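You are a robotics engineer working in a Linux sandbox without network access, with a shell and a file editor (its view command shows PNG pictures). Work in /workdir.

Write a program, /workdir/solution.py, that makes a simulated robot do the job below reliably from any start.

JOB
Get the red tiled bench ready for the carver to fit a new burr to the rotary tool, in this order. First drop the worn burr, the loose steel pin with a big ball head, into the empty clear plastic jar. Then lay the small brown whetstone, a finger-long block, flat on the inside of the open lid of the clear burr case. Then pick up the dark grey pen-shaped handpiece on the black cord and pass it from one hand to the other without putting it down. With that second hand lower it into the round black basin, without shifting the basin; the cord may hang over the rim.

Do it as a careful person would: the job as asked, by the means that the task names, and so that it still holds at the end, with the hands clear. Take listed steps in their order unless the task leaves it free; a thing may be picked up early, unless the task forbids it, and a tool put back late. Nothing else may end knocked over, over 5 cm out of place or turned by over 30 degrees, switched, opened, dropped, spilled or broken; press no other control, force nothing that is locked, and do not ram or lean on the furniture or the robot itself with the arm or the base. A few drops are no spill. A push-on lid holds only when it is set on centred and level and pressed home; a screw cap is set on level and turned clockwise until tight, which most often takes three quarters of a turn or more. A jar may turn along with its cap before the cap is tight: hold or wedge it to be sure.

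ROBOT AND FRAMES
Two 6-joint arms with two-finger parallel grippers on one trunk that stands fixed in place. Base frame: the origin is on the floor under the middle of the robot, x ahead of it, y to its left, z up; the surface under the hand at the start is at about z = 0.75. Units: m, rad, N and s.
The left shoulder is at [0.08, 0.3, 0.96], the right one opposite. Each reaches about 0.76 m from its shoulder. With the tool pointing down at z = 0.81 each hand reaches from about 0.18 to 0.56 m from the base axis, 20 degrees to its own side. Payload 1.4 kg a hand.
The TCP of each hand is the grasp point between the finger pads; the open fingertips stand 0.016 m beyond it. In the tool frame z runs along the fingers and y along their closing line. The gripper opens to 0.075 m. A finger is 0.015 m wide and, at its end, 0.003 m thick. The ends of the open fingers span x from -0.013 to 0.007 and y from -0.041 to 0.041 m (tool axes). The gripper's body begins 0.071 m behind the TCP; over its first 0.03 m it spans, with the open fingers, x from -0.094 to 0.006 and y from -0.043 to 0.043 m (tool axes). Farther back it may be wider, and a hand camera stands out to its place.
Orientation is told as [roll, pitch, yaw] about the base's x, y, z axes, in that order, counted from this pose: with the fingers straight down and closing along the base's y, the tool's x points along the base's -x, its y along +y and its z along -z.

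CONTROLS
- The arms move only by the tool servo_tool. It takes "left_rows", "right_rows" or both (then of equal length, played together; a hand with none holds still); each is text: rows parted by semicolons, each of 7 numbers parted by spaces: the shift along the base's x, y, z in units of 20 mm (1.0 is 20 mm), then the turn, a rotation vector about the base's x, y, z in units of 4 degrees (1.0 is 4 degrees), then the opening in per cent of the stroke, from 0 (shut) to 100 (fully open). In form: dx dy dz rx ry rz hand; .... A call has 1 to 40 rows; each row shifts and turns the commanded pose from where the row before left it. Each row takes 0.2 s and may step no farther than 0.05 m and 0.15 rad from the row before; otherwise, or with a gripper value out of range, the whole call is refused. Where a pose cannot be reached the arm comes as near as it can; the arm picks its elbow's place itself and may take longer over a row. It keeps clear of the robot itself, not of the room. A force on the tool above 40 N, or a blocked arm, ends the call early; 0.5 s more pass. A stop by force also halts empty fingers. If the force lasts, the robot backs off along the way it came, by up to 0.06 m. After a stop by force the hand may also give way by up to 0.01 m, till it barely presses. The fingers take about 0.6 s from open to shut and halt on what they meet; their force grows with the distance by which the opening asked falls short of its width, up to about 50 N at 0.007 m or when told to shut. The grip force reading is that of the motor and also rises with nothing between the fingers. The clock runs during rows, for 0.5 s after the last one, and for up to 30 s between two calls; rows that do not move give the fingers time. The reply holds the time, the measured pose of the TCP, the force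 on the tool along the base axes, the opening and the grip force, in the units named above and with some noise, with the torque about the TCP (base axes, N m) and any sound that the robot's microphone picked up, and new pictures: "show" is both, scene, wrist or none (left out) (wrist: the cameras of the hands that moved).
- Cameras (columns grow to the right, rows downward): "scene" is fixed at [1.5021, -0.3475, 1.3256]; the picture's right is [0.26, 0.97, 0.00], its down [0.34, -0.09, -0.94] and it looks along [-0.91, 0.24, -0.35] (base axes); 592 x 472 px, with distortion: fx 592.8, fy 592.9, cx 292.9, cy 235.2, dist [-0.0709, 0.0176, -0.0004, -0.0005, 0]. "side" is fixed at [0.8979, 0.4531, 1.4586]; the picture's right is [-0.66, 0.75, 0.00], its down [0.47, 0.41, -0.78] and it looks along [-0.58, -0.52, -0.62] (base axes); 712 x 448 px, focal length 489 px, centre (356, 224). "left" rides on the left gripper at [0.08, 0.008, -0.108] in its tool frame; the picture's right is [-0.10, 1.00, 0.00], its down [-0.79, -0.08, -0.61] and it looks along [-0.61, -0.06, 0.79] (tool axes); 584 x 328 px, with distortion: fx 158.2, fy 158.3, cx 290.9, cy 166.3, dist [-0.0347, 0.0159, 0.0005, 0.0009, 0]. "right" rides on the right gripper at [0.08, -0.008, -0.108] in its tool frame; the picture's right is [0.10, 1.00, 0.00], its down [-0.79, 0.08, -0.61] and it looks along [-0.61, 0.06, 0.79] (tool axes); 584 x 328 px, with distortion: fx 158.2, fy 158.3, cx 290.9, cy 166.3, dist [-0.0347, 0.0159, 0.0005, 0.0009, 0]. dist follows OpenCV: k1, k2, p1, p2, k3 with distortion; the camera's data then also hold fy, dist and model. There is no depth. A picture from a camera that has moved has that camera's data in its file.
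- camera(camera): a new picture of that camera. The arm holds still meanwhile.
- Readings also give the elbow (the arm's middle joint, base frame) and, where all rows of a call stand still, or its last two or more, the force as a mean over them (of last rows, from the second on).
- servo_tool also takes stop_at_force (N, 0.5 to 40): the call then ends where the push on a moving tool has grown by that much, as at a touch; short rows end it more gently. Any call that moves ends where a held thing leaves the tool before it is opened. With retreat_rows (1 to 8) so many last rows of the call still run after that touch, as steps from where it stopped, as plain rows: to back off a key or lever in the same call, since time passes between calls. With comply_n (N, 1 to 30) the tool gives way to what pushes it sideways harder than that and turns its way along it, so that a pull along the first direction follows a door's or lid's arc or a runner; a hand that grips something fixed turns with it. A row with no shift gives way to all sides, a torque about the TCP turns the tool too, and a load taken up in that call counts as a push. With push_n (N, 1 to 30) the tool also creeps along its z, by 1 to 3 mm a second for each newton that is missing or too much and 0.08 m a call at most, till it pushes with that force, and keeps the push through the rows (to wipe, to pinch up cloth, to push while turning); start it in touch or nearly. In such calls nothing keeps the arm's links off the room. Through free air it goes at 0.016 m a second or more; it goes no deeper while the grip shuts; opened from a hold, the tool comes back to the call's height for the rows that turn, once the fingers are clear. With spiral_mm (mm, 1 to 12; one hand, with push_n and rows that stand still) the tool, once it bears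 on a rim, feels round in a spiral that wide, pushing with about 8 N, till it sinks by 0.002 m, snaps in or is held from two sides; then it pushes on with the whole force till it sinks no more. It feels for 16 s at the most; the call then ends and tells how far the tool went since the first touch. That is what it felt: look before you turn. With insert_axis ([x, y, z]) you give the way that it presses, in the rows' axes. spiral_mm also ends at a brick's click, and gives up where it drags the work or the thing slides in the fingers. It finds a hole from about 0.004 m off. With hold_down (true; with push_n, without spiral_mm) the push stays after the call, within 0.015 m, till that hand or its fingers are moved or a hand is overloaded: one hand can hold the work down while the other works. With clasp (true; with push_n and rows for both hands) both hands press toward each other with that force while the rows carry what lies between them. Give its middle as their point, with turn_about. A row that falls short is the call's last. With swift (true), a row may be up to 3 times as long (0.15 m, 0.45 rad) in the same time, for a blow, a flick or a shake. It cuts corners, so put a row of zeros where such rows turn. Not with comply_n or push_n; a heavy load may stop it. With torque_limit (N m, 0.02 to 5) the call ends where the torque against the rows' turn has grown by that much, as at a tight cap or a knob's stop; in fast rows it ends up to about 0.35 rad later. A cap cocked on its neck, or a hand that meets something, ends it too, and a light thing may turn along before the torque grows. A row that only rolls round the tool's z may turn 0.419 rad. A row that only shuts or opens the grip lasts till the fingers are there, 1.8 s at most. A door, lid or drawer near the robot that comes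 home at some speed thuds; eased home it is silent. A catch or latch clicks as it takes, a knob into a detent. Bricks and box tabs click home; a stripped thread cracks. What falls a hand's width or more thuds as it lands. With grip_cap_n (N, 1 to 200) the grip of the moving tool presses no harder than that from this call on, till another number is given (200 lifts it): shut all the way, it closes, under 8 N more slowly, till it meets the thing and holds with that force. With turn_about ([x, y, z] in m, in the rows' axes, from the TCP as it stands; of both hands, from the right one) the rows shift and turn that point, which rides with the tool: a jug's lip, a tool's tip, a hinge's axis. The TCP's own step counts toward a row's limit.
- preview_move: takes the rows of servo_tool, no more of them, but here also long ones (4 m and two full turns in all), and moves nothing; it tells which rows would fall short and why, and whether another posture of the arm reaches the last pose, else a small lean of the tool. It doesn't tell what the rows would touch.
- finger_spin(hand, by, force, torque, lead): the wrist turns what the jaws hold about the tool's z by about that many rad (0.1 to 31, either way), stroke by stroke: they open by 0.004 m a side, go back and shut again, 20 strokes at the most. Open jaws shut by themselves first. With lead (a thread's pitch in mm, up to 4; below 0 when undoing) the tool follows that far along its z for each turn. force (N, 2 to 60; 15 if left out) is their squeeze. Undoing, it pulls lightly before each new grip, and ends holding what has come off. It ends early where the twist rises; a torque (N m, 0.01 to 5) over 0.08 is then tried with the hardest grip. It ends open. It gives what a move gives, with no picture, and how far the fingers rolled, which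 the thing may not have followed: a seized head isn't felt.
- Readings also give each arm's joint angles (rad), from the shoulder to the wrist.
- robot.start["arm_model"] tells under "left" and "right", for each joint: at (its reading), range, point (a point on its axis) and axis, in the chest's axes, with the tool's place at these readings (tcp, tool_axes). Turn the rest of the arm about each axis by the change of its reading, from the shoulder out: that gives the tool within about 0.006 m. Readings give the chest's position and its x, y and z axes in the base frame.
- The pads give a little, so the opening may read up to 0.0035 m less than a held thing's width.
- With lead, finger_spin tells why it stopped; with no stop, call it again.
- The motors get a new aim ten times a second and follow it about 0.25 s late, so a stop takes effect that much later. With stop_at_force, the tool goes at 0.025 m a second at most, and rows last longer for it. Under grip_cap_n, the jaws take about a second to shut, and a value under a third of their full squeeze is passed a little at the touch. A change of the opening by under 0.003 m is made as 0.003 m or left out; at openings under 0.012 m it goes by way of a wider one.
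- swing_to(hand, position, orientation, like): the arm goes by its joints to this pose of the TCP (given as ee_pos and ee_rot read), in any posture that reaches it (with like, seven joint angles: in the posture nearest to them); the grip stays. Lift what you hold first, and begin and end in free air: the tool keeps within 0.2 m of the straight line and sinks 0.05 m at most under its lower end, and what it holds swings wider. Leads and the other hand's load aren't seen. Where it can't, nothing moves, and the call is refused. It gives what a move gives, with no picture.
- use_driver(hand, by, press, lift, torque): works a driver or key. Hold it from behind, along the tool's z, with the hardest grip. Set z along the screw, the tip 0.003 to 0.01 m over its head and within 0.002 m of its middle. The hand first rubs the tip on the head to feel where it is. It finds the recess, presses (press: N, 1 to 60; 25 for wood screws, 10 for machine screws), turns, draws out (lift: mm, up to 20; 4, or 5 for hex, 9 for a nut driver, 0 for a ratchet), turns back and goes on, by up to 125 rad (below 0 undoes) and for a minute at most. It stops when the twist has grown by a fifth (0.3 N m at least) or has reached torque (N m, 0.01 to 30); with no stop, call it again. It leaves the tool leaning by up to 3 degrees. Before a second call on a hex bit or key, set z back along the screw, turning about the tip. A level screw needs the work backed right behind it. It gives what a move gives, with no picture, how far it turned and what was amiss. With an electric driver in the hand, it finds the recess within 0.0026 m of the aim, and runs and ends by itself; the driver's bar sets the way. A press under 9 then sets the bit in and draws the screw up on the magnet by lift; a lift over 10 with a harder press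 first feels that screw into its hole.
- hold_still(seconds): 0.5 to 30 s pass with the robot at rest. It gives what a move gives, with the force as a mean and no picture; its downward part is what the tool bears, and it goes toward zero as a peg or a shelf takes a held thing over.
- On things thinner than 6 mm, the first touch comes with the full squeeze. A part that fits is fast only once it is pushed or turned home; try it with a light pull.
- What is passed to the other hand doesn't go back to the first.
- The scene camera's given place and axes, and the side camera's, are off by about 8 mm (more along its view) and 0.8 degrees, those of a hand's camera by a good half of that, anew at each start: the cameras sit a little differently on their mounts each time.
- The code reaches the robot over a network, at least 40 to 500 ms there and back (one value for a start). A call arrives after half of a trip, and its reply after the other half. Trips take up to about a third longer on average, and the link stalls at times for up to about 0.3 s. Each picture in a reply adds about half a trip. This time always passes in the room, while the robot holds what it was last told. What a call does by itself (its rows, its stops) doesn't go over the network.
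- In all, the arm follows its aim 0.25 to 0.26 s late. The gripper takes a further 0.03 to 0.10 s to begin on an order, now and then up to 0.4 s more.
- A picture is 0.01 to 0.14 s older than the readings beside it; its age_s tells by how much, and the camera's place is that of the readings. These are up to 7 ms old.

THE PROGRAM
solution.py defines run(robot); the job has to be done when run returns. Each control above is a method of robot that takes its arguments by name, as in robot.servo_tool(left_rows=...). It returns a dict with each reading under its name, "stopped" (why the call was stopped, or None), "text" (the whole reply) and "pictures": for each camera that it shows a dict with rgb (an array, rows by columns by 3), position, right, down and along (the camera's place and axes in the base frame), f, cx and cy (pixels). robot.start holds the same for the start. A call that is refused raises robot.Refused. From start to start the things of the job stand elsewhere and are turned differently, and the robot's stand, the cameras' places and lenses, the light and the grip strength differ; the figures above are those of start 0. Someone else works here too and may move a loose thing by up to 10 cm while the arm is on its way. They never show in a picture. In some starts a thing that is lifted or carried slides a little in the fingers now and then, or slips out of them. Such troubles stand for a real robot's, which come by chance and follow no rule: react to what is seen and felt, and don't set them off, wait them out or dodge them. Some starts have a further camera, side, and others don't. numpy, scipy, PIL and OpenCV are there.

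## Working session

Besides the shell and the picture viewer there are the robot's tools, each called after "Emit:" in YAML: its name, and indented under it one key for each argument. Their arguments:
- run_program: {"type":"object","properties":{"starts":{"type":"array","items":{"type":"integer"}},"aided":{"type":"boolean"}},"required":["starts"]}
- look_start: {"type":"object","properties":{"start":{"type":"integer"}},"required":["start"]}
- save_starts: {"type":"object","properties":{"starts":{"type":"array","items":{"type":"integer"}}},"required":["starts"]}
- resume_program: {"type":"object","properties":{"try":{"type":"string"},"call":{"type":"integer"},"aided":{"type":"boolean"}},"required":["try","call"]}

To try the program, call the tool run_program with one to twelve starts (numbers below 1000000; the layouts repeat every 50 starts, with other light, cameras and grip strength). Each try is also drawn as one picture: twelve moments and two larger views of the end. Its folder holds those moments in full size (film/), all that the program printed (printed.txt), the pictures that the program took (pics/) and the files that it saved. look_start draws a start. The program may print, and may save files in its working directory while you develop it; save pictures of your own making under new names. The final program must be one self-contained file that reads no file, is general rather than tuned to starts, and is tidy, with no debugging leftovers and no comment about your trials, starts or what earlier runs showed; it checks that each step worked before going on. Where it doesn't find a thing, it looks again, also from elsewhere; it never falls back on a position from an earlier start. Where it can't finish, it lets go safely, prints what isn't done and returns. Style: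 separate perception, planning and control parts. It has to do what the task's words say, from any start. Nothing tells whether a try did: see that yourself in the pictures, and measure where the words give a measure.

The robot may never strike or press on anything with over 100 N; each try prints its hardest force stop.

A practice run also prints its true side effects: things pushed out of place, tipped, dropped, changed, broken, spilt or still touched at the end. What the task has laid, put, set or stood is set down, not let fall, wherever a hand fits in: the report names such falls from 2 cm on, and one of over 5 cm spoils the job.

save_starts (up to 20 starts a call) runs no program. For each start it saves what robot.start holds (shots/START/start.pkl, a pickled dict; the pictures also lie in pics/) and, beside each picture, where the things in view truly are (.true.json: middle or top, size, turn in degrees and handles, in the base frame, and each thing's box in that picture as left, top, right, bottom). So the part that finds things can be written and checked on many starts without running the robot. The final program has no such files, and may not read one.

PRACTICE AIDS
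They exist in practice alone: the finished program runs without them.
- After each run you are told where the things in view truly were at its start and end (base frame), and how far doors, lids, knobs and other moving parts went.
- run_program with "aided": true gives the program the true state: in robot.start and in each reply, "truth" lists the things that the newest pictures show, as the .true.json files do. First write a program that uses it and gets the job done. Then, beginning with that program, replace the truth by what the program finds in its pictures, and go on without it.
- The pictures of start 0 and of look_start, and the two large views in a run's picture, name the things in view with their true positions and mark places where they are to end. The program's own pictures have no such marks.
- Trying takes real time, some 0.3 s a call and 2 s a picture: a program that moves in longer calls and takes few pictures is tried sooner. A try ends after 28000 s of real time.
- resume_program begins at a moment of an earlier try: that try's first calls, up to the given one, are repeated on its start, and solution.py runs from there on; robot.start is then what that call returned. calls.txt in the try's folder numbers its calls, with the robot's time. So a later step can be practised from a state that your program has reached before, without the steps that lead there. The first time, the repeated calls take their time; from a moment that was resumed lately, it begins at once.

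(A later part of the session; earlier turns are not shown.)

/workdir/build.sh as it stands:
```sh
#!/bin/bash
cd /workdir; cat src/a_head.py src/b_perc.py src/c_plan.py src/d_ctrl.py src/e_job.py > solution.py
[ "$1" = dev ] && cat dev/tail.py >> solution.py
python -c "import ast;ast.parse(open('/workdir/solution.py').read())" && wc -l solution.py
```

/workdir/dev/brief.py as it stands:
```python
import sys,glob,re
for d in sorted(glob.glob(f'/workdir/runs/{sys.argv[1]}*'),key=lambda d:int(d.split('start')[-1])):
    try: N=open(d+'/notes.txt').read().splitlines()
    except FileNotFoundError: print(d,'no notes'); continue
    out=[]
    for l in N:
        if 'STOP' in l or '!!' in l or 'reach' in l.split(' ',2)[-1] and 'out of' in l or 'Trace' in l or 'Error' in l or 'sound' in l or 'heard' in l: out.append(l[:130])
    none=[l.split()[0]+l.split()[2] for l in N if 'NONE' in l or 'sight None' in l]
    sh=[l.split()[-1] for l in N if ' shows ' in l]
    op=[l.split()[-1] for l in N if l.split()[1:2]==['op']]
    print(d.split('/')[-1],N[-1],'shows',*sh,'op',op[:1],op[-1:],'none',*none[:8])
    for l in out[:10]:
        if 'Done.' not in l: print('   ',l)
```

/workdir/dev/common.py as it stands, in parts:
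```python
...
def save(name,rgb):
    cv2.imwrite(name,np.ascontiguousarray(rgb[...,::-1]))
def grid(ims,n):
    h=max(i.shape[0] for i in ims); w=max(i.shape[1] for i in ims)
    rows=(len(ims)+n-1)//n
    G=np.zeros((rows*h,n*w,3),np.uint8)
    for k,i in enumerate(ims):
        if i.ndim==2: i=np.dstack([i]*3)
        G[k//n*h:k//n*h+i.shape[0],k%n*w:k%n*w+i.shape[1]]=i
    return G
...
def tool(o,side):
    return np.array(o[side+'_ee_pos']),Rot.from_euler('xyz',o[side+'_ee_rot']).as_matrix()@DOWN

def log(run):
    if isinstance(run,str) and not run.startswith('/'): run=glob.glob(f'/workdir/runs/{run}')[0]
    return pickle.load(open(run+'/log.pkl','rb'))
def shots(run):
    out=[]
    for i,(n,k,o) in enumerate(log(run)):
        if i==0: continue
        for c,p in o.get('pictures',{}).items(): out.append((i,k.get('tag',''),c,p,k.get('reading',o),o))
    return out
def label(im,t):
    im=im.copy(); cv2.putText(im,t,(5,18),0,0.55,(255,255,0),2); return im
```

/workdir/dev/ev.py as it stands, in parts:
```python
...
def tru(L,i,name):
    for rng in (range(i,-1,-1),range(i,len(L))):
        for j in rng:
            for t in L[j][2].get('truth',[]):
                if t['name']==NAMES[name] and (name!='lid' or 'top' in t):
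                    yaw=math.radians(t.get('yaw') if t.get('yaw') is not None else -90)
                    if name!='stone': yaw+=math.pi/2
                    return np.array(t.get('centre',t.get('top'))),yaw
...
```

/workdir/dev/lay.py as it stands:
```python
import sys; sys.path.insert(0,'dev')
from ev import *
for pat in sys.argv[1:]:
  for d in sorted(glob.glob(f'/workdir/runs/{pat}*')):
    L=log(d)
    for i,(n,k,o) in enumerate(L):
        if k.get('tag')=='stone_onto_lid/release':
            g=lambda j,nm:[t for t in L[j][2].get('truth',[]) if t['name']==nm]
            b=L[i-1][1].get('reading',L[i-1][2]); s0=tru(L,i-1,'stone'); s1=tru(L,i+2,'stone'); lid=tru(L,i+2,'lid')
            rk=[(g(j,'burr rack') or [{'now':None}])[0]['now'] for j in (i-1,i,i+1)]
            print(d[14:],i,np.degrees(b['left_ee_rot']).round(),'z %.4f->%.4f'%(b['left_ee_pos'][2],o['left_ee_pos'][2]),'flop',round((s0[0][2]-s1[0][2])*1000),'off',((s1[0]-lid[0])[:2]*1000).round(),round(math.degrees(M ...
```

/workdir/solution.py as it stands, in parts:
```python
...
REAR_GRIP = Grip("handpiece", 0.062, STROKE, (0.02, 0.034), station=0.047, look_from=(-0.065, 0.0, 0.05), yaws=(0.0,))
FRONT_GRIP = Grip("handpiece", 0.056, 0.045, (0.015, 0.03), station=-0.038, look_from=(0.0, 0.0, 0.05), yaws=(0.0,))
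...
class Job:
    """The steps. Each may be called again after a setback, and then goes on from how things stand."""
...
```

```bash
cd /workdir; python dev/brief.py 013; python dev/lay.py 013; cat > dev/bas.py <<'E'
from ev import *
run=sys.argv[1]; L=log(run)
i0=[i for i,(n,k,o) in enumerate(L) if 'leave_handpiece_to' in k.get('tag','')][-1]
for i in range(i0,len(L)):
    n,k,o=L[i]
    if n=='camera':
        t={x['name']+('T' if 'top' in x else ''):x for x in o.get('truth',[])}
        b=t.get('black rubber basinT'); h=t.get('rotary handpiece')
        print(i,'  cam',b and (b['top'],b['yaw']),h and (h['centre'],h['yaw'])); continue
    print(i,k['tag'].split('/',1)[-1][-16:],o['left_ee_pos'],np.degrees(o['left_ee_rot']).round(),o['left_wrist_force'],o['left_opening'])
E
python dev/bas.py 013_start30; grep -h "basin\|sight\| op " runs/013_start30/notes.txt | cut -c1-120 | tail -12
```

```text
013_start24 time 249.9 calls 156 shows 1.0 False:0.38 False:0.89 False:0.80 False:0.80 True:0.98 0.99 op ['0.0284'] ['0.0218'] none
013_start25 time 214.6 calls 150 shows 1.0 False:0.31 True:0.94 0.98 op ['0.0281'] ['0.0224'] none
013_start26 time 276.2 calls 179 shows 1.0 False:0.37 True:0.98 0.99 op ['0.0281'] ['0.0212'] none 12stone
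013_start27 time 343.3 calls 213 shows 1.0 False:0.36 True:0.93 0.99 op ['0.0268'] ['0.0222'] none 12stone 115lid 117lid 119lid 121lid 123lid
    109 !! Setback in laying the whetstone on the lid: the lid has moved.
013_start28 time 256.5 calls 173 shows 1.0 False:0.25 True:0.93 0.99 op ['0.0281'] ['0.0213'] none 12stone
013_start29 time 240.5 calls 154 shows 1.0 False:0.39 True:0.99 1.0 op ['0.0281'] ['0.0215'] none
013_start30 time 230.6 calls 152 shows 1.0 False:0.39 True:0.98 0.99 op ['0.0282'] ['0.0211'] none
013_start31 time 255.2 calls 159 shows 1.0 False:0.31 True:0.93 0.99 op ['0.0283'] ['0.0225'] none
013_start32 time 494.2 calls 288 shows 1.0 False:0.31 True:0.99 0.99 op ['0.0281'] ['0.0215'] none 12jar 32jar 50jar 70jar 88jar 108jar 126jar
    32 !! Setback in finding the things: not found: jar.
    70 !! Setback in finding the things: not found: jar.
    108 !! Setback in finding the things: not found: jar.
013_start34 time 278.0 calls 149 shows 1.0 False:0.32 True:0.98 1.0 op ['0.0283'] ['0.0229'] none 12bottle 50stone
013_start24 86 [ -1. -12.  92.] z 0.7707->0.7712 flop 0 off [-3.  0.] 1 [38.7, 38.4, 38.4] F 2.8
013_start25 81 [ -0. -12.  90.] z 0.7709->0.7716 flop 0 off [-5. -3.] -1 [38.7, 38.6, 38.6] F 4.2
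013_start26 108 [ 0. -8. 96.] z 0.7718->0.7720 flop 1 off [-5.  6.] 2 [38.7, 38.6, 38.6] F 2.8
013_start27 144 [  0. -12. -89.] z 0.7702->0.7704 flop 0 off [-4. 13.] -2 [38.4, 38.4, 38.4] F 5.4
013_start28 107 [  1. -12. -96.] z 0.7750->0.7749 flop 1 off [-9.  1.] -2 [38.7, 38.6, 38.6] F 4.4
013_start29 88 [  0. -12. -91.] z 0.7706->0.7711 flop 0 off [-6.  4.] -1 [38.7, 38.6, 38.6] F 3.5
013_start30 85 [ -0. -12. -94.] z 0.7720->0.7733 flop 1 off [-3.  4.] -3 [38.6, 38.6, 38.6] F 4.5
013_start31 88 [  0. -12. -89.] z 0.7730->0.7732 flop 0 off [-6. 12.] -2 [38.7, 38.6, 38.6] F 2.9
013_start32 226 [  0. -32. -89.] z 0.7704->0.7711 flop 0 off [-6. 16.] 1 [38.7, 38.6, 38.6] F 3.4
013_start34 87 [  0. -12. -86.] z 0.7710->0.7714 flop 0 off [-6.  5.] 2 [38.7, 38.6, 38.6] F 3.1
128 andpiece_to/rest [0.4447, -0.1112, 0.8875] [-53.  -3.   1.] [-5.1, 4.0, -2.3] 0.0214
129 home_in/approach [0.4956, 0.0672, 0.8878] [  1. -22.  -1.] [-0.3, -0.5, -3.5] 0.0211
130   cam ([0.52, 0.07, 0.754], -90.0) ([0.538, 0.073, 0.871], 135.0)
131 piece_into_basin [0.4855, 0.0707, 0.8821] [  0. -24.   0.] [5.2, -1.9, -2.4] 0.0211
132 piece_into_basin [0.482, 0.0666, 0.8812] [  0. -25.  -0.] [1.9, -0.5, -3.5] 0.0211
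133 piece_into_basin [0.4897, 0.0614, 0.8587] [ -1. -28.   1.] [-0.9, 0.3, 2.7] 0.0211
134 piece_into_basin [0.4827, 0.0641, 0.8239] [  0. -25.   0.] [-3.6, 3.0, 1.0] 0.0211
135 piece_into_basin [0.4834, 0.0643, 0.8076] [  0. -25.   0.] [-2.6, -0.2, 2.1] 0.0211
136 feel_down [0.4822, 0.0655, 0.7896] [  0. -24.   0.] [-5.0, 2.0, 2.0] 0.0211
137 feel_down [0.483, 0.0653, 0.7876] [ -0. -24.   0.] [-2.3, 1.0, 1.4] 0.0211
138 feel_down [0.4841, 0.0653, 0.7843] [ -0. -24.   0.] [-3.3, 0.2, 2.2] 0.0211
139 feel_down [0.4845, 0.0653, 0.7824] [ -0. -25.   0.] [-2.3, -0.1, 1.8] 0.0211
140 feel_down [0.4854, 0.0653, 0.7791] [ -0. -25.   0.] [-2.8, 0.5, 1.6] 0.0211
141 feel_down [0.486, 0.0652, 0.7777] [ -0. -25.   0.] [-1.0, -0.4, 3.2] 0.0211
142 feel_down [0.4866, 0.0647, 0.7759] [ -1. -25.   0.] [-0.1, -0.2, 2.7] 0.0211
143 feel_down [0.4866, 0.0647, 0.7755] [ -1. -25.   0.] [-3.1, 1.1, 4.0] 0.0211
144 feel_down [0.4867, 0.0648, 0.7752] [ -1. -25.   0.] [-3.3, 0.8, 5.7] 0.0211
145 feel_down [0.4867, 0.0648, 0.7753] [ -1. -25.   0.] [-3.0, 1.3, 4.0] 0.0211
146 release [0.4871, 0.0622, 0.7767] [ -1. -25.   0.] [-0.1, 0.4, 0.1] 0.0449
147 piece_into_basin [0.4499, 0.0664, 0.8415] [ -1. -24.  -0.] [4.1, -1.5, -0.9] 0.0449
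148 piece_into_basin [0.4495, 0.0667, 0.8414] [ -1. -24.  -0.] [2.7, -0.7, -1.1] 0.0751
149 confirm [0.4882, 0.063, 0.9434] [ -7. -13.   1.] [-3.4, -0.1, -1.2] 0.0751
150   cam ([0.524, 0.092, 0.754], -106.0) ([0.532, 0.072, 0.784], 45.0)
151 rest [0.3308, 0.2966, 0.949] [-0.  0.  0.] [3.5, -1.1, 0.0] 0.0751
36 slid burr [ 3. -0. 15.] by -2.2 op 0.0014
40 slid burr [ 3. -0. 15.] by unseen op 0.0014
69 slid stone [ 2.  0. 16.] by -1.9 op 0.0272
71 slid stone [ 2.  0. 16.] by -0.1 op 0.0272
84 slid stone [ 3.  0. 15.] by -1.1 op 0.0279
110 op 0.0282
117 sight at [11.  1. 63.] moved [ 12.  -7. -15.] axis [-3.  2.]
119 sight at [-4.  0. 44.] moved [ 0. -1. 11.] axis [0. 0.]
122 sight at [-3. -2.  2.] moved [-1. -2.  5.] axis [1. 2.]
130 op 0.0211
130 track basin home_in/look_past_load [0.52  0.065] 0 s=0.75 rise=6 err=[ 0. -5.] 0
150 track basin confirm [0.527 0.087] 0 s=0.92 rise=1 err=[ 3. -5.] 0
```

```bash
cd /workdir; python dev/bas.py 013_start32 | head -14; python dev/bas.py 013_start29 | head -9;  python dev/bas.py 013_start26 | head -10; ls runs/013_start30/film runs/013_start32/film | tail -22 | tr '\n' ' '; cat > dev/t1.py <<'E'
from ev import *
ims=[]
for run,cs in (('013_start30',(130,150)),('013_start32',(-1,-1))):
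    S=shots(run)
    for i,t,cc,p,rd,_ in [s for s in S if 'basin/home_in' in s[1]][-1:]+S[-1:]:
        ims.append(label(p['rgb'],f'{run} {i}'))
    f=sorted(glob.glob(f'/workdir/runs/{run}/film/*'))[-1]; im=cv2.imread(f)[...,::-1]; ims.append(cv2.resize(im,(im.shape[1]*328//im.shape[0],328)))
save('/tmp/a.png',grid(ims,3))
E
python dev/t1.py
```

```text
265 andpiece_to/rest [0.4558, -0.0961, 0.8596] [-53.  -1.   3.] [1.4, -0.4, -2.7] 0.0217
266 home_in/approach [0.5466, 0.0645, 0.8934] [  0. -26.  -0.] [1.5, -1.8, -1.1] 0.0215
267   cam ([0.57, 0.07, 0.754], -90.0) ([0.589, 0.061, 0.898], 91.0)
268 piece_into_basin [0.5332, 0.0748, 0.8563] [  1. -27.  -0.] [6.3, -3.0, -2.3] 0.0215
269 piece_into_basin [0.5342, 0.0747, 0.8644] [  1. -28.  -0.] [7.9, -4.3, -1.1] 0.0215
270 piece_into_basin [0.5371, 0.0736, 0.8388] [ -1. -30.   0.] [2.6, -2.3, -1.0] 0.0215
271 piece_into_basin [0.535, 0.0738, 0.8126] [ -0. -29.   0.] [-5.4, 2.1, -1.2] 0.0215
272 piece_into_basin [0.5391, 0.072, 0.7997] [ -0. -29.   0.] [-1.5, 0.1, 0.9] 0.0212
273 feel_down [0.5408, 0.0724, 0.7833] [ -0. -29.   0.] [-1.6, 0.6, 2.0] 0.0212
274 feel_down [0.5413, 0.0714, 0.7799] [ -1. -30.   0.] [1.0, -0.6, 0.9] 0.0212
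275 feel_down [0.5423, 0.071, 0.7754] [ -1. -31.   1.] [3.7, -2.7, -0.7] 0.0212
276 feel_down [0.5426, 0.0706, 0.7719] [ -1. -32.   1.] [4.7, -3.3, -1.6] 0.0212
277 feel_down [0.5395, 0.0717, 0.7692] [ -2. -32.   1.] [6.5, -2.7, -0.7] 0.0212
278 feel_down [0.5391, 0.0714, 0.7682] [ -2. -32.   1.] [6.7, -2.9, 0.1] 0.0212
129 andpiece_to/rest [0.3858, -0.1915, 0.8811] [-53.   1.   4.] [-1.0, 0.6, -2.2] 0.0216
130 home_in/approach [0.4454, 0.0183, 0.8957] [  1. -25.  -1.] [3.0, -3.9, -1.9] 0.0215
131   cam ([0.47, 0.02, 0.754], -90.0) ([0.487, 0.019, 0.905], 44.0)
132 piece_into_basin [0.4318, 0.0216, 0.8806] [  1. -28.  -1.] [3.8, -3.1, -2.7] 0.0215
133 piece_into_basin [0.4351, 0.0182, 0.8494] [ -1. -29.   0.] [-0.9, -0.1, 0.0] 0.0215
134 piece_into_basin [0.4311, 0.0197, 0.8227] [  0. -28.   0.] [-1.4, 1.3, -1.1] 0.0215
135 piece_into_basin [0.4329, 0.0187, 0.8233] [  0. -28.   0.] [-4.1, 4.9, -2.3] 0.0215
136 piece_into_basin [0.4366, 0.0156, 0.8103] [ -1. -28.   0.] [-1.0, 0.3, -0.6] 0.0215
137 feel_down [0.4332, 0.0181, 0.7916] [ -0. -28.   0.] [0.0, 0.3, 0.2] 0.0215
152 andpiece_to/rest [0.4302, -0.1418, 0.9028] [-53.   3.   5.] [-1.6, 1.8, -1.1] 0.0212
153 home_in/approach [0.5003, 0.0629, 0.8938] [  1. -32.  -1.] [5.0, -4.9, -1.8] 0.0212
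154   cam ([0.52, 0.07, 0.754], -90.0) ([0.545, 0.063, 0.889], 97.0)
155 home_in/approach [0.503, 0.0648, 0.9044] [  0. -36.  -0.] [4.6, -1.8, -2.5] 0.0212
156   cam ([0.52, 0.07, 0.754], -90.0) ([0.548, 0.067, 0.901], 96.0)
157 piece_into_basin [0.4784, 0.0625, 0.8797] [  1. -37.  -1.] [4.8, -2.8, -3.2] 0.0212
158 piece_into_basin [0.4804, 0.0608, 0.8481] [ -1. -38.   1.] [-0.1, -0.3, -0.5] 0.0212
159 piece_into_basin [0.4794, 0.0603, 0.8278] [ -0. -37.   0.] [-4.1, 1.1, 1.9] 0.0212
160 piece_into_basin [0.4795, 0.061, 0.8229] [  0. -37.   0.] [-6.9, 4.9, -0.2] 0.0212
161 piece_into_basin [0.4816, 0.0605, 0.8067] [  0. -37.   0.] [-2.1, 0.4, 0.9] 0.0212
04_69s.png 05_88s.png 06_104s.png 07_123s.png 08_150s.png 09_169s.png 10_200s.png 11_231s.png  runs/013_start32/film: 00_0s.png 01_23s.png 02_52s.png 03_78s.png 04_105s.png 05_141s.png 06_176s.png 07_226s.png 08_289s.png 09_338s.png 10_421s.png 11_494s.png 
```

View /tmp/a.png

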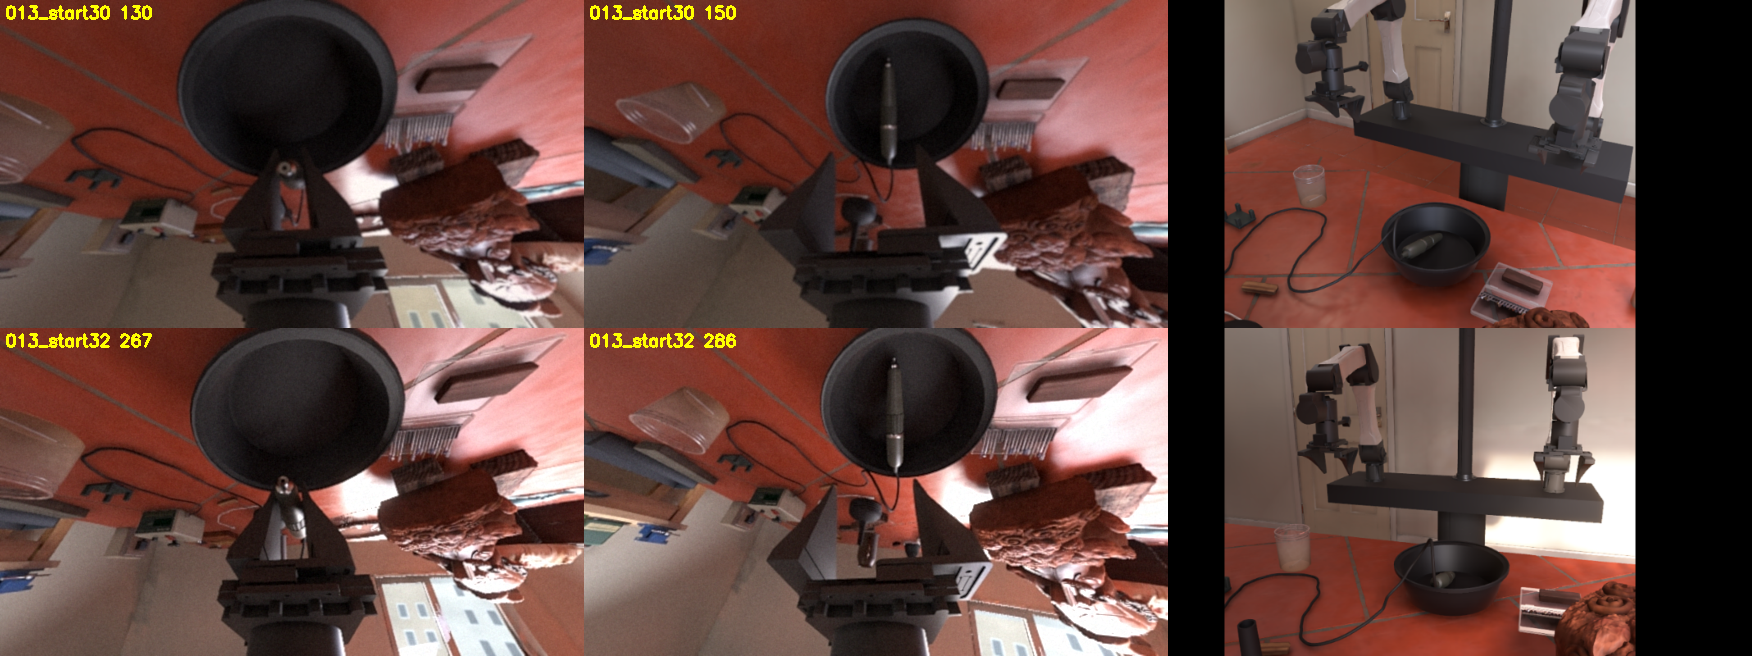

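```bash
cd /workdir; cat > dev/droop.py <<'E'
from ev import *
import glob,os
for d in sorted(glob.glob('/workdir/runs/*')):
    run=os.path.basename(d)
    if run[:3] not in sys.argv[1:]: continue
    L=log(run); out=''
    for i,(n,k,o) in enumerate(L):
        if n=='camera' and k['tag'].endswith('basin/home_in/look_past_load'):
            rd=k['reading']; p,R=tool(rd,'left')
            h=[t for t in o['truth'] if t['name']=='rotary handpiece']
            if h:
                c=(np.array(h[0]['centre'])-p)@R
                out+=f" {(c*1000).round()} a={math.degrees(math.atan2(c[2],-c[0])):.0f}"
            g=rd['left_grip_force'],rd['left_opening']
    if not out: continue
    b0=tru(L,0,'basin')[0]; b1=tru(L,len(L)-1,'basin')[0]
    print(run,out,g,'basin',round(np.linalg.norm(b1-b0)*1000))
E
python dev/droop.py 009 010 011 012 013
```

```text
009_start1  [-43.  -2.  13.] a=17 (55.0, 0.0208) basin 0
009_start5  [-42.  -1.  16.] a=21 (51.7, 0.0208) basin 0
009_start7  [-40.   2.  -3.] a=-4 [-40.   2.  -3.] a=-4 (60.2, 0.0225) basin 0
009_start8  [-34.   9.  15.] a=23 [-34.  12.  17.] a=27 [-35.  12.  17.] a=26 [-34.  11.  16.] a=26 [-35.  11.  16.] a=25 (51.5, 0.0233) basin 0
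009_start9  [-42.  -5.  -4.] a=-6 (55.8, 0.0221) basin 0
010_start1  [-43.  -3.   5.] a=7 (54.8, 0.0218) basin 0
010_start11  [-42.  -2.   3.] a=4 (49.5, 0.0224) basin 0
010_start12  [-41.   0.   5.] a=7 (55.3, 0.0218) basin 0
010_start13  [-38.   7.  11.] a=15 (51.0, 0.0224) basin 0
010_start15  [-45.   0.   2.] a=2 [-44.  -1.   1.] a=2 (58.6, 0.0214) basin 0
010_start4  [-44.  -3.  10.] a=13 (58.7, 0.0207) basin 0
010_start7  [-43.   2.   3.] a=4 [-43.   2.   2.] a=2 (60.0, 0.0214) basin 0
011_start14  [-43.  -5.   2.] a=3 [-43.  -5.   1.] a=1 (55.7, 0.0215) basin 0
011_start16  [-41.  -0.  12.] a=17 (52.2, 0.0213) basin 0
011_start17  [-45.  -7.   1.] a=2 (58.7, 0.0209) basin 0
011_start18  [-41.   0.   9.] a=13 (57.1, 0.0216) basin 0
012_start14  [-43.  -5.  -1.] a=-1 [-43.  -5.  -2.] a=-2 (56.4, 0.0218) basin 0
012_start15  [-48.  -0.  12.] a=14 [-48.  -0.  11.] a=13 (57.9, 0.0199) basin 0
012_start19  [-40.   2.  -3.] a=-4 [-40.   2.  -3.] a=-4 (58.3, 0.0227) basin 0
012_start20  [-39.   4.  18.] a=24 [-39.   6.  19.] a=27 (51.0, 0.0215) basin 0
012_start21  [-41.   5.   2.] a=2 (51.3, 0.0226) basin 0
012_start23  [-44.  -3.   2.] a=3 (59.9, 0.0213) basin 0
012_start33  [-39.   1.   9.] a=13 [-41.   3.  10.] a=14 (55.2, 0.0223) basin 0
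012_start7  [-42.   2.  -0.] a=-0 [-42.   2.  -0.] a=-0 (60.4, 0.0221) basin 0
013_start24  [-40.  -3.   9.] a=13 [-39.  -3.  10.] a=15 (58.1, 0.0218) basin 0
013_start25  [-40.   2.   5.] a=8 (52.2, 0.0224) basin 0
013_start26  [-35.   0.  28.] a=39 [-34.   2.  29.] a=41 (50.3, 0.0212) basin 3
013_start27  [-36.  -1.  15.] a=22 (59.2, 0.0222) basin 0
013_start28  [-37.  13.  23.] a=32 [-38.  15.  25.] a=33 (58.2, 0.0213) basin 0
013_start29  [-42.   1.   9.] a=12 (60.4, 0.0215) basin 0
013_start30  [-33.   6.  31.] a=43 (59.4, 0.0211) basin 22
013_start31  [-35.   4.  15.] a=23 [-35.   7.  16.] a=25 (53.1, 0.0225) basin 1
013_start32  [-40.  -3.  14.] a=19 (53.2, 0.0215) basin 13
013_start34  [-39.  -2.  -1.] a=-2 (50.0, 0.0229) basin 0
```

```bash
cd /workdir; cat > dev/t1.py <<'E'
from ev import *
ims=[]
for run in ('012_start19','013_start34','012_start23','013_start29','013_start32','012_start20','013_start28','013_start26','013_start30'):
    S=shots(run)
    a=[s for s in S if 'reach_for' in s[1]][-1]; b=[s for s in S if 'basin/home_in' in s[1] and 'pick' not in s[1]][0]
    ims.append(label(np.vstack([cv2.resize((255*(s[3]['rgb'][100:230,240:340]/255.)**0.55).astype(np.uint8),None,fx=2,fy=2,interpolation=cv2.INTER_CUBIC) for s in(a,b)]),run[4:]))
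save('/tmp/a.png',grid(ims,9))
E
python dev/t1.py
```

```text
(no output)
```

View /tmp/a.png

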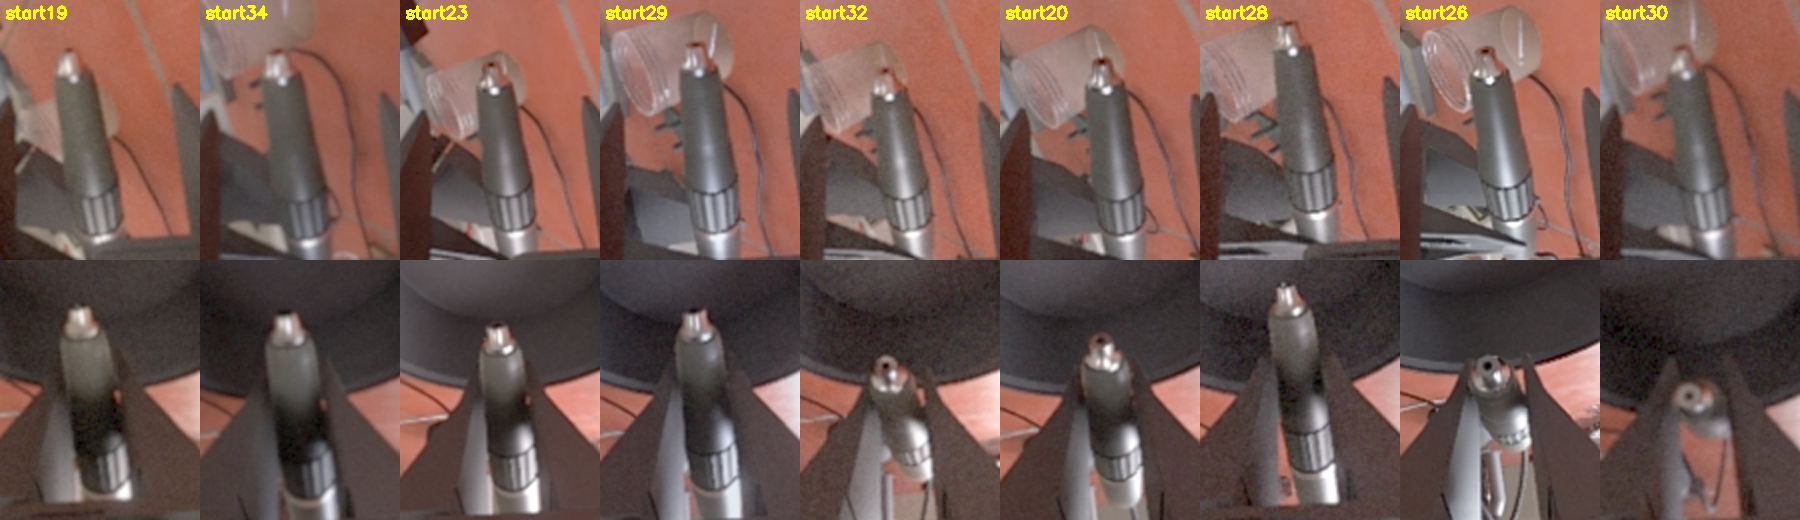

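```bash
cd /workdir; cat > dev/only_hp.py <<'E'

Job.burr_into_jar = lambda s: None
Job.stone_onto_lid = lambda s: None
_sv = Job.survey
def _survey(s):
    try: _sv(s)
    except Setback: pass
Job.survey = _survey
FRONT_GRIP.station = -0.005; FRONT_GRIP.widths = (0.02, 0.034); FRONT_GRIP.opening = 0.062; FRONT_GRIP.release = 0.05
REAR_GRIP.station = 0.054
E
./build.sh dev; cat dev/only_hp.py >> solution.py
```

```text
1447 solution.py
```

Emit:
run_program:
  starts: [30,26,32]
  aided: true

```text
start 30: the program ran to its end; ended at 121 s after 76 calls; force stops 0; side effects: none; picture: runs/014_start30/film.png
truly, at the start (base frame, m): round burr middle [0.406, -0.12, 0.753], turned -90.0 degrees; plastic jar top [0.5, -0.3, 0.753], turned -90.0 degrees; small whetstone middle [0.338, 0.179, 0.757], turned 139.0 degrees; burr case lid top [0.513, 0.28, 0.754], turned -90.0 degrees; rotary handpiece middle [0.54, -0.16, 0.763], turned -90.0 degrees; black rubber basin top [0.52, 0.07, 0.754], turned -90.0 degrees; plastic jar middle [0.5, -0.3, 0.797], turned -90.0 degrees; collet ring middle [0.541, -0.16, 0.763], turned to 0.0 degrees (shut 0.0, open 60.0); handpiece rest middle [0.66, -0.4, 0.765], turned -90.0 degrees; handpiece cord middle [0.696, -0.237, 0.757]; black rubber basin middle [0.52, 0.07, 0.786], turned -90.0 degrees; burr case lid middle [0.513, 0.28, 0.753], turned to 180.0 degrees (shut 0.0, open 180.0); pale stick offcut middle [0.786, -0.158, 0.756], turned -68.0 degrees; power switch middle [0.837, -0.366, 0.842], turned to -14.0 degrees (shut -14.0, open 14.0); large whetstone middle [0.68, -0.63, 0.764], turned -10.0 degrees
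truly, at the end (base frame, m): round burr middle [0.406, -0.12, 0.753], turned -90.0 degrees; plastic jar top [0.5, -0.3, 0.753], turned -90.0 degrees; small whetstone middle [0.338, 0.179, 0.757], turned 139.0 degrees; burr case lid top [0.513, 0.28, 0.754], turned -90.0 degrees; rotary handpiece middle [0.527, 0.071, 0.785], turned 53.0 degrees; black rubber basin top [0.52, 0.07, 0.754], turned -90.0 degrees; plastic jar middle [0.5, -0.3, 0.797], turned -90.0 degrees; burr case lid middle [0.513, 0.28, 0.753], turned to 180.0 degrees (shut 0.0, open 180.0); glue bottle middle [0.45, 0.5, 0.799], turned -90.0 degrees; burr rack middle [0.58, 0.28, 0.762], turned to 38.7 degrees (shut 0.0, open 75.0); needle burr middle [0.591, 0.318, 0.771], turned -90.0 degrees; needle burr middle [0.593, 0.289, 0.772], turned -90.0 degrees; flame burr middle [0.59, 0.306, 0.77], turned -90.0 degrees; ball burr middle [0.589, 0.294, 0.769], turned -90.0 degrees; flame burr middle [0.59, 0.277, 0.77], turned -90.0 degrees; cone burr middle [0.59, 0.283, 0.77], turned -90.0 degrees
truly, parts that move: collet ring turns from 0 (shut) to 60 (open) degrees: 0 at the start, 0 to 0.1 on the way, 0 at the end; burr case lid turns from 0 (shut) to 180 (open) degrees: 180 at the start, 180 to 180 on the way, 180 at the end; power switch turns from -14 (shut) to 14 (open) degrees: -14 at the start, -14 to -14 on the way, -14 at the end; burr rack turns from 0 (shut) to 75 (open) degrees: 38.7 at the start, 38.7 to 38.7 on the way, 38.7 at the end
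Done.

start 26: the program ran to its end; ended at 155 s after 94 calls; force stops 0; side effects: none; picture: runs/014_start26/film.png
truly, at the start (base frame, m): round burr middle [0.406, -0.12, 0.753], turned -90.0 degrees; plastic jar top [0.5, -0.3, 0.753], turned -90.0 degrees; small whetstone middle [0.402, 0.392, 0.757], turned -170.0 degrees; burr case lid top [0.513, 0.28, 0.754], turned -90.0 degrees; rotary handpiece middle [0.54, -0.16, 0.763], turned -90.0 degrees; black rubber basin top [0.52, 0.07, 0.754], turned -90.0 degrees; plastic jar middle [0.5, -0.3, 0.797], turned -90.0 degrees; burr case lid middle [0.513, 0.28, 0.753], turned to 180.0 degrees (shut 0.0, open 180.0); burr rack middle [0.58, 0.28, 0.762], turned to 38.7 degrees (shut 0.0, open 75.0); flame burr middle [0.59, 0.306, 0.77], turned -90.0 degrees; needle burr middle [0.593, 0.289, 0.772], turned -90.0 degrees; ball burr middle [0.589, 0.294, 0.769], turned -90.0 degrees; drum burr middle [0.59, 0.3, 0.77], turned -90.0 degrees; flame burr middle [0.59, 0.277, 0.77], turned -90.0 degrees; cone burr middle [0.593, 0.312, 0.772], turned -90.0 degrees; ball burr middle [0.589, 0.265, 0.769], turned -90.0 degrees
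truly, at the end (base frame, m): round burr middle [0.406, -0.12, 0.753], turned -90.0 degrees; plastic jar top [0.5, -0.3, 0.753], turned -90.0 degrees; small whetstone middle [0.402, 0.392, 0.757], turned -170.0 degrees; burr case lid top [0.513, 0.28, 0.754], turned -90.0 degrees; rotary handpiece middle [0.525, 0.062, 0.785], turned 14.0 degrees; black rubber basin top [0.52, 0.07, 0.754], turned -90.0 degrees; plastic jar middle [0.5, -0.3, 0.797], turned -90.0 degrees; burr case lid middle [0.513, 0.28, 0.753], turned to 180.0 degrees (shut 0.0, open 180.0); glue bottle middle [0.45, 0.5, 0.799], turned -90.0 degrees; burr rack middle [0.58, 0.28, 0.762], turned to 38.7 degrees (shut 0.0, open 75.0); needle burr middle [0.591, 0.318, 0.771], turned -90.0 degrees; needle burr middle [0.593, 0.289, 0.772], turned -90.0 degrees; flame burr middle [0.59, 0.306, 0.77], turned -90.0 degrees; ball burr middle [0.589, 0.294, 0.769], turned -90.0 degrees; flame burr middle [0.59, 0.277, 0.77], turned -90.0 degrees; cone burr middle [0.59, 0.283, 0.77], turned -90.0 degrees
truly, parts that move: burr case lid turns from 0 (shut) to 180 (open) degrees: 180 at the start, 180 to 180 on the way, 180 at the end; burr rack turns from 0 (shut) to 75 (open) degrees: 38.7 at the start, 38.7 to 38.7 on the way, 38.7 at the end; collet ring turns from 0 (shut) to 60 (open) degrees: 0 at the start, 0 to 0 on the way, -0 at the end; power switch turns from -14 (shut) to 14 (open) degrees: -14 at the start, -14 to -14 on the way, -14 at the end
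Done.

start 32: the program ran to its end; ended at 163 s after 96 calls; force stops 0; side effects: none; picture: runs/014_start32/film.png
truly, at the start (base frame, m): round burr middle [0.456, -0.12, 0.753], turned -90.0 degrees; plastic jar top [0.55, -0.3, 0.753], turned -90.0 degrees; small whetstone middle [0.411, 0.153, 0.757], turned -59.0 degrees; burr case lid top [0.563, 0.28, 0.754], turned -90.0 degrees; rotary handpiece middle [0.59, -0.16, 0.763], turned -90.0 degrees; black rubber basin top [0.57, 0.07, 0.754], turned -90.0 degrees; plastic jar middle [0.55, -0.3, 0.797], turned -90.0 degrees; burr case lid middle [0.563, 0.28, 0.753], turned to 180.0 degrees (shut 0.0, open 180.0); glue bottle middle [0.5, 0.5, 0.799], turned -90.0 degrees; burr rack middle [0.63, 0.28, 0.762], turned to 38.7 degrees (shut 0.0, open 75.0); collet ring middle [0.591, -0.16, 0.763], turned to 0.0 degrees (shut 0.0, open 60.0); drum burr middle [0.643, 0.271, 0.772], turned -90.0 degrees; drum burr middle [0.639, 0.242, 0.769], turned -90.0 degrees; burr case middle [0.64, 0.28, 0.756], turned -90.0 degrees; ball burr middle [0.642, 0.237, 0.771], turned -90.0 degrees; black rubber basin middle [0.57, 0.07, 0.786], turned -90.0 degrees
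truly, at the end (base frame, m): round burr middle [0.456, -0.12, 0.753], turned -90.0 degrees; plastic jar top [0.547, -0.301, 0.753], turned -90.0 degrees; small whetstone middle [0.411, 0.153, 0.757], turned -59.0 degrees; burr case lid top [0.563, 0.28, 0.754], turned -90.0 degrees; rotary handpiece middle [0.567, 0.072, 0.784], turned -50.0 degrees; black rubber basin top [0.57, 0.07, 0.754], turned -90.0 degrees; plastic jar middle [0.547, -0.301, 0.797], turned -90.0 degrees; burr case lid middle [0.563, 0.28, 0.753], turned to 180.0 degrees (shut 0.0, open 180.0); glue bottle middle [0.5, 0.5, 0.799], turned -90.0 degrees; burr rack middle [0.63, 0.28, 0.762], turned to 38.7 degrees (shut 0.0, open 75.0); needle burr middle [0.641, 0.318, 0.771], turned -90.0 degrees; needle burr middle [0.643, 0.289, 0.772], turned -90.0 degrees; flame burr middle [0.64, 0.306, 0.77], turned -90.0 degrees; ball burr middle [0.639, 0.294, 0.769], turned -90.0 degrees; flame burr middle [0.64, 0.277, 0.77], turned -90.0 degrees; cone burr middle [0.64, 0.283, 0.77], turned -90.0 degrees
truly, parts that move: burr case lid turns from 0 (shut) to 180 (open) degrees: 180 at the start, 180 to 180 on the way, 180 at the end; burr rack turns from 0 (shut) to 75 (open) degrees: 38.7 at the start, 38.7 to 38.7 on the way, 38.7 at the end; collet ring turns from 0 (shut) to 60 (open) degrees: 0 at the start, 0 to 1.1 on the way, 0 at the end; power switch turns from -14 (shut) to 14 (open) degrees: -14 at the start, -14 to -14 on the way, -14 at the end
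Done.
```

```bash
cd /workdir; python dev/droop.py 014; grep -h "sight\| op " runs/014*/notes.txt; cat > dev/t1.py <<'E'
from ev import *
ims=[]
for run in ('014_start30','014_start26','014_start32'):
    S=shots(run)
    a=[s for s in S if 'reach_for' in s[1]][-1]; b=[s for s in S if 'basin/home_in' in s[1] and 'pick' not in s[1]][0]
    ims+=[label((255*(s[3]['rgb']/255.)**0.6).astype(np.uint8),run[4:]) for s in(a,b,S[-1])]
save('/tmp/a.png',grid(ims,3))
L=log('014_start32'); last=None
for i,(n,k,o) in enumerate(L):
    for t in o.get('truth',[]):
        if t['name']=='plastic jar' and 'top' in t and t['top']!=last: last=t['top']; print(i,k.get('tag'),last)
for i,(n,k,o) in enumerate(L):
    if n!='camera' and i>30 and 'handpiece' in k['tag'] and i<75: print(i,k['tag'][-22:],o['right_ee_pos'],np.degrees(o['right_ee_rot']).round())
E
python dev/t1.py
```

```text
014_start26  [-8.  0. 10.] a=50 [-8.  2. 11.] a=55 (50.0, 0.0266) basin 0
014_start30  [-8.  5.  0.] a=3 (58.6, 0.0258) basin 0
014_start32  [-14.  -3. -10.] a=-34 (52.9, 0.0255) basin 0
53 op 0.0284
59 sight at [ 54. -12.  52.] moved [ 21. -18. -21.] axis [4. 6.]
61 sight at [28. -4. 25.] moved [-0.  1. -2.] axis [-1.  4.]
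64 sight at [29.  1. -4.] moved [0. 1. 1.] axis [-0.  8.]
72 op 0.0266
74 op 0.0266
34 op 0.0282
40 sight at [45. -3. 83.] moved [10. -8.  7.] axis [-2.  4.]
43 sight at [34. -0. 26.] moved [ 1. -2. -4.] axis [0. 4.]
45 sight at [29. -2. -6.] moved [ 1. -1. -2.] axis [0. 3.]
53 op 0.0258
50 op 0.0281
56 sight at [35. 23. 78.] moved [-1. 18.  3.] axis [1. 5.]
59 sight at [29.  0. 29.] moved [-1. -0. -1.] axis [0. 5.]
62 sight at [29. -1.  1.] moved [-2. -3.  5.] axis [-1.  8.]
66 sight at [27. -3. -3.] moved [-3. -1.  5.] axis [-1. 10.]
74 op 0.0255
0 None [0.55, -0.3, 0.753]
52 handpiece_into_basin/pass_handpiece [0.548, -0.301, 0.753]
53 handpiece_into_basin/pass_handpiece [0.547, -0.301, 0.753]
33 o_basin/pick/find/spot [0.6081, -0.1512, 0.9007] [  8. -27.  -2.]
35 /pick/home_in/approach [0.598, -0.1476, 0.803] [ -0. -39.   1.]
37 /pick/home_in/approach [0.5724, -0.1524, 0.8146] [ -1. -36.  -2.]
39 dpiece_into_basin/pick [0.5725, -0.1527, 0.815] [ -1. -36.  -2.]
40 dpiece_into_basin/pick [0.6379, -0.1514, 0.8259] [  1. -38.  -3.]
41 dpiece_into_basin/pick [0.6372, -0.1548, 0.8129] [ -0. -36.  -3.]
42 o_basin/pick/feel_down [0.6385, -0.1548, 0.7785] [  0. -36.  -3.]
43 o_basin/pick/feel_down [0.6383, -0.1548, 0.7758] [  0. -36.  -3.]
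44 o_basin/pick/feel_down [0.6384, -0.1548, 0.7756] [  0. -36.  -3.]
45 o_basin/pick/feel_down [0.6384, -0.1547, 0.7754] [  0. -36.  -3.]
46 o_basin/pick/feel_down [0.6383, -0.1548, 0.7756] [  0. -36.  -3.]
48 to_basin/pick/close_on [0.6389, -0.1544, 0.7752] [  0. -36.  -3.]
49 dpiece_into_basin/pick [0.6285, -0.1577, 0.7779] [ -1. -34.  -2.]
51 o_basin/pass_handpiece [0.6253, -0.1585, 0.8447] [ -1. -32.  -2.]
52 o_basin/pass_handpiece [0.4898, -0.1503, 0.8878] [ 59. -19. -33.]
53 o_basin/pass_handpiece [0.4863, -0.1488, 0.8902] [ 62. -20. -31.]
54 o_basin/pass_handpiece [0.4841, -0.1495, 0.8804] [ 61. -20. -31.]
55 ss_handpiece/reach_for [0.4838, -0.1499, 0.8796] [ 61. -20. -31.]
57 ss_handpiece/reach_for [0.4838, -0.15, 0.8795] [ 61. -20. -31.]
58 ss_handpiece/reach_for [0.4838, -0.15, 0.8794] [ 61. -20. -31.]
60 ss_handpiece/reach_for [0.4846, -0.1525, 0.8779] [ 61. -20. -31.]
61 ss_handpiece/reach_for [0.4854, -0.1544, 0.878] [ 61. -20. -32.]
63 ss_handpiece/reach_for [0.4875, -0.159, 0.8772] [ 60. -20. -32.]
64 ss_handpiece/reach_for [0.4883, -0.1602, 0.8766] [ 60. -20. -32.]
65 ss_handpiece/reach_for [0.4886, -0.1606, 0.8761] [ 60. -20. -33.]
67 ass_handpiece/close_on [0.486, -0.1552, 0.8767] [ 60. -20. -32.]
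68 o_basin/pass_handpiece [0.4861, -0.1551, 0.876] [ 60. -20. -32.]
69 o_basin/pass_handpiece [0.4851, -0.155, 0.8753] [ 60. -20. -31.]
70 e_handpiece_to/release [0.4892, -0.1611, 0.8734] [ 59. -21. -33.]
71 ece/leave_handpiece_to [0.4486, -0.1967, 0.9099] [ 61. -20. -32.]
72 eave_handpiece_to/rest [0.3303, -0.2982, 0.9494] [ 0. -0. -0.]
73 basin/home_in/approach [0.3305, -0.2982, 0.9495] [ 0. -0. -0.]
```

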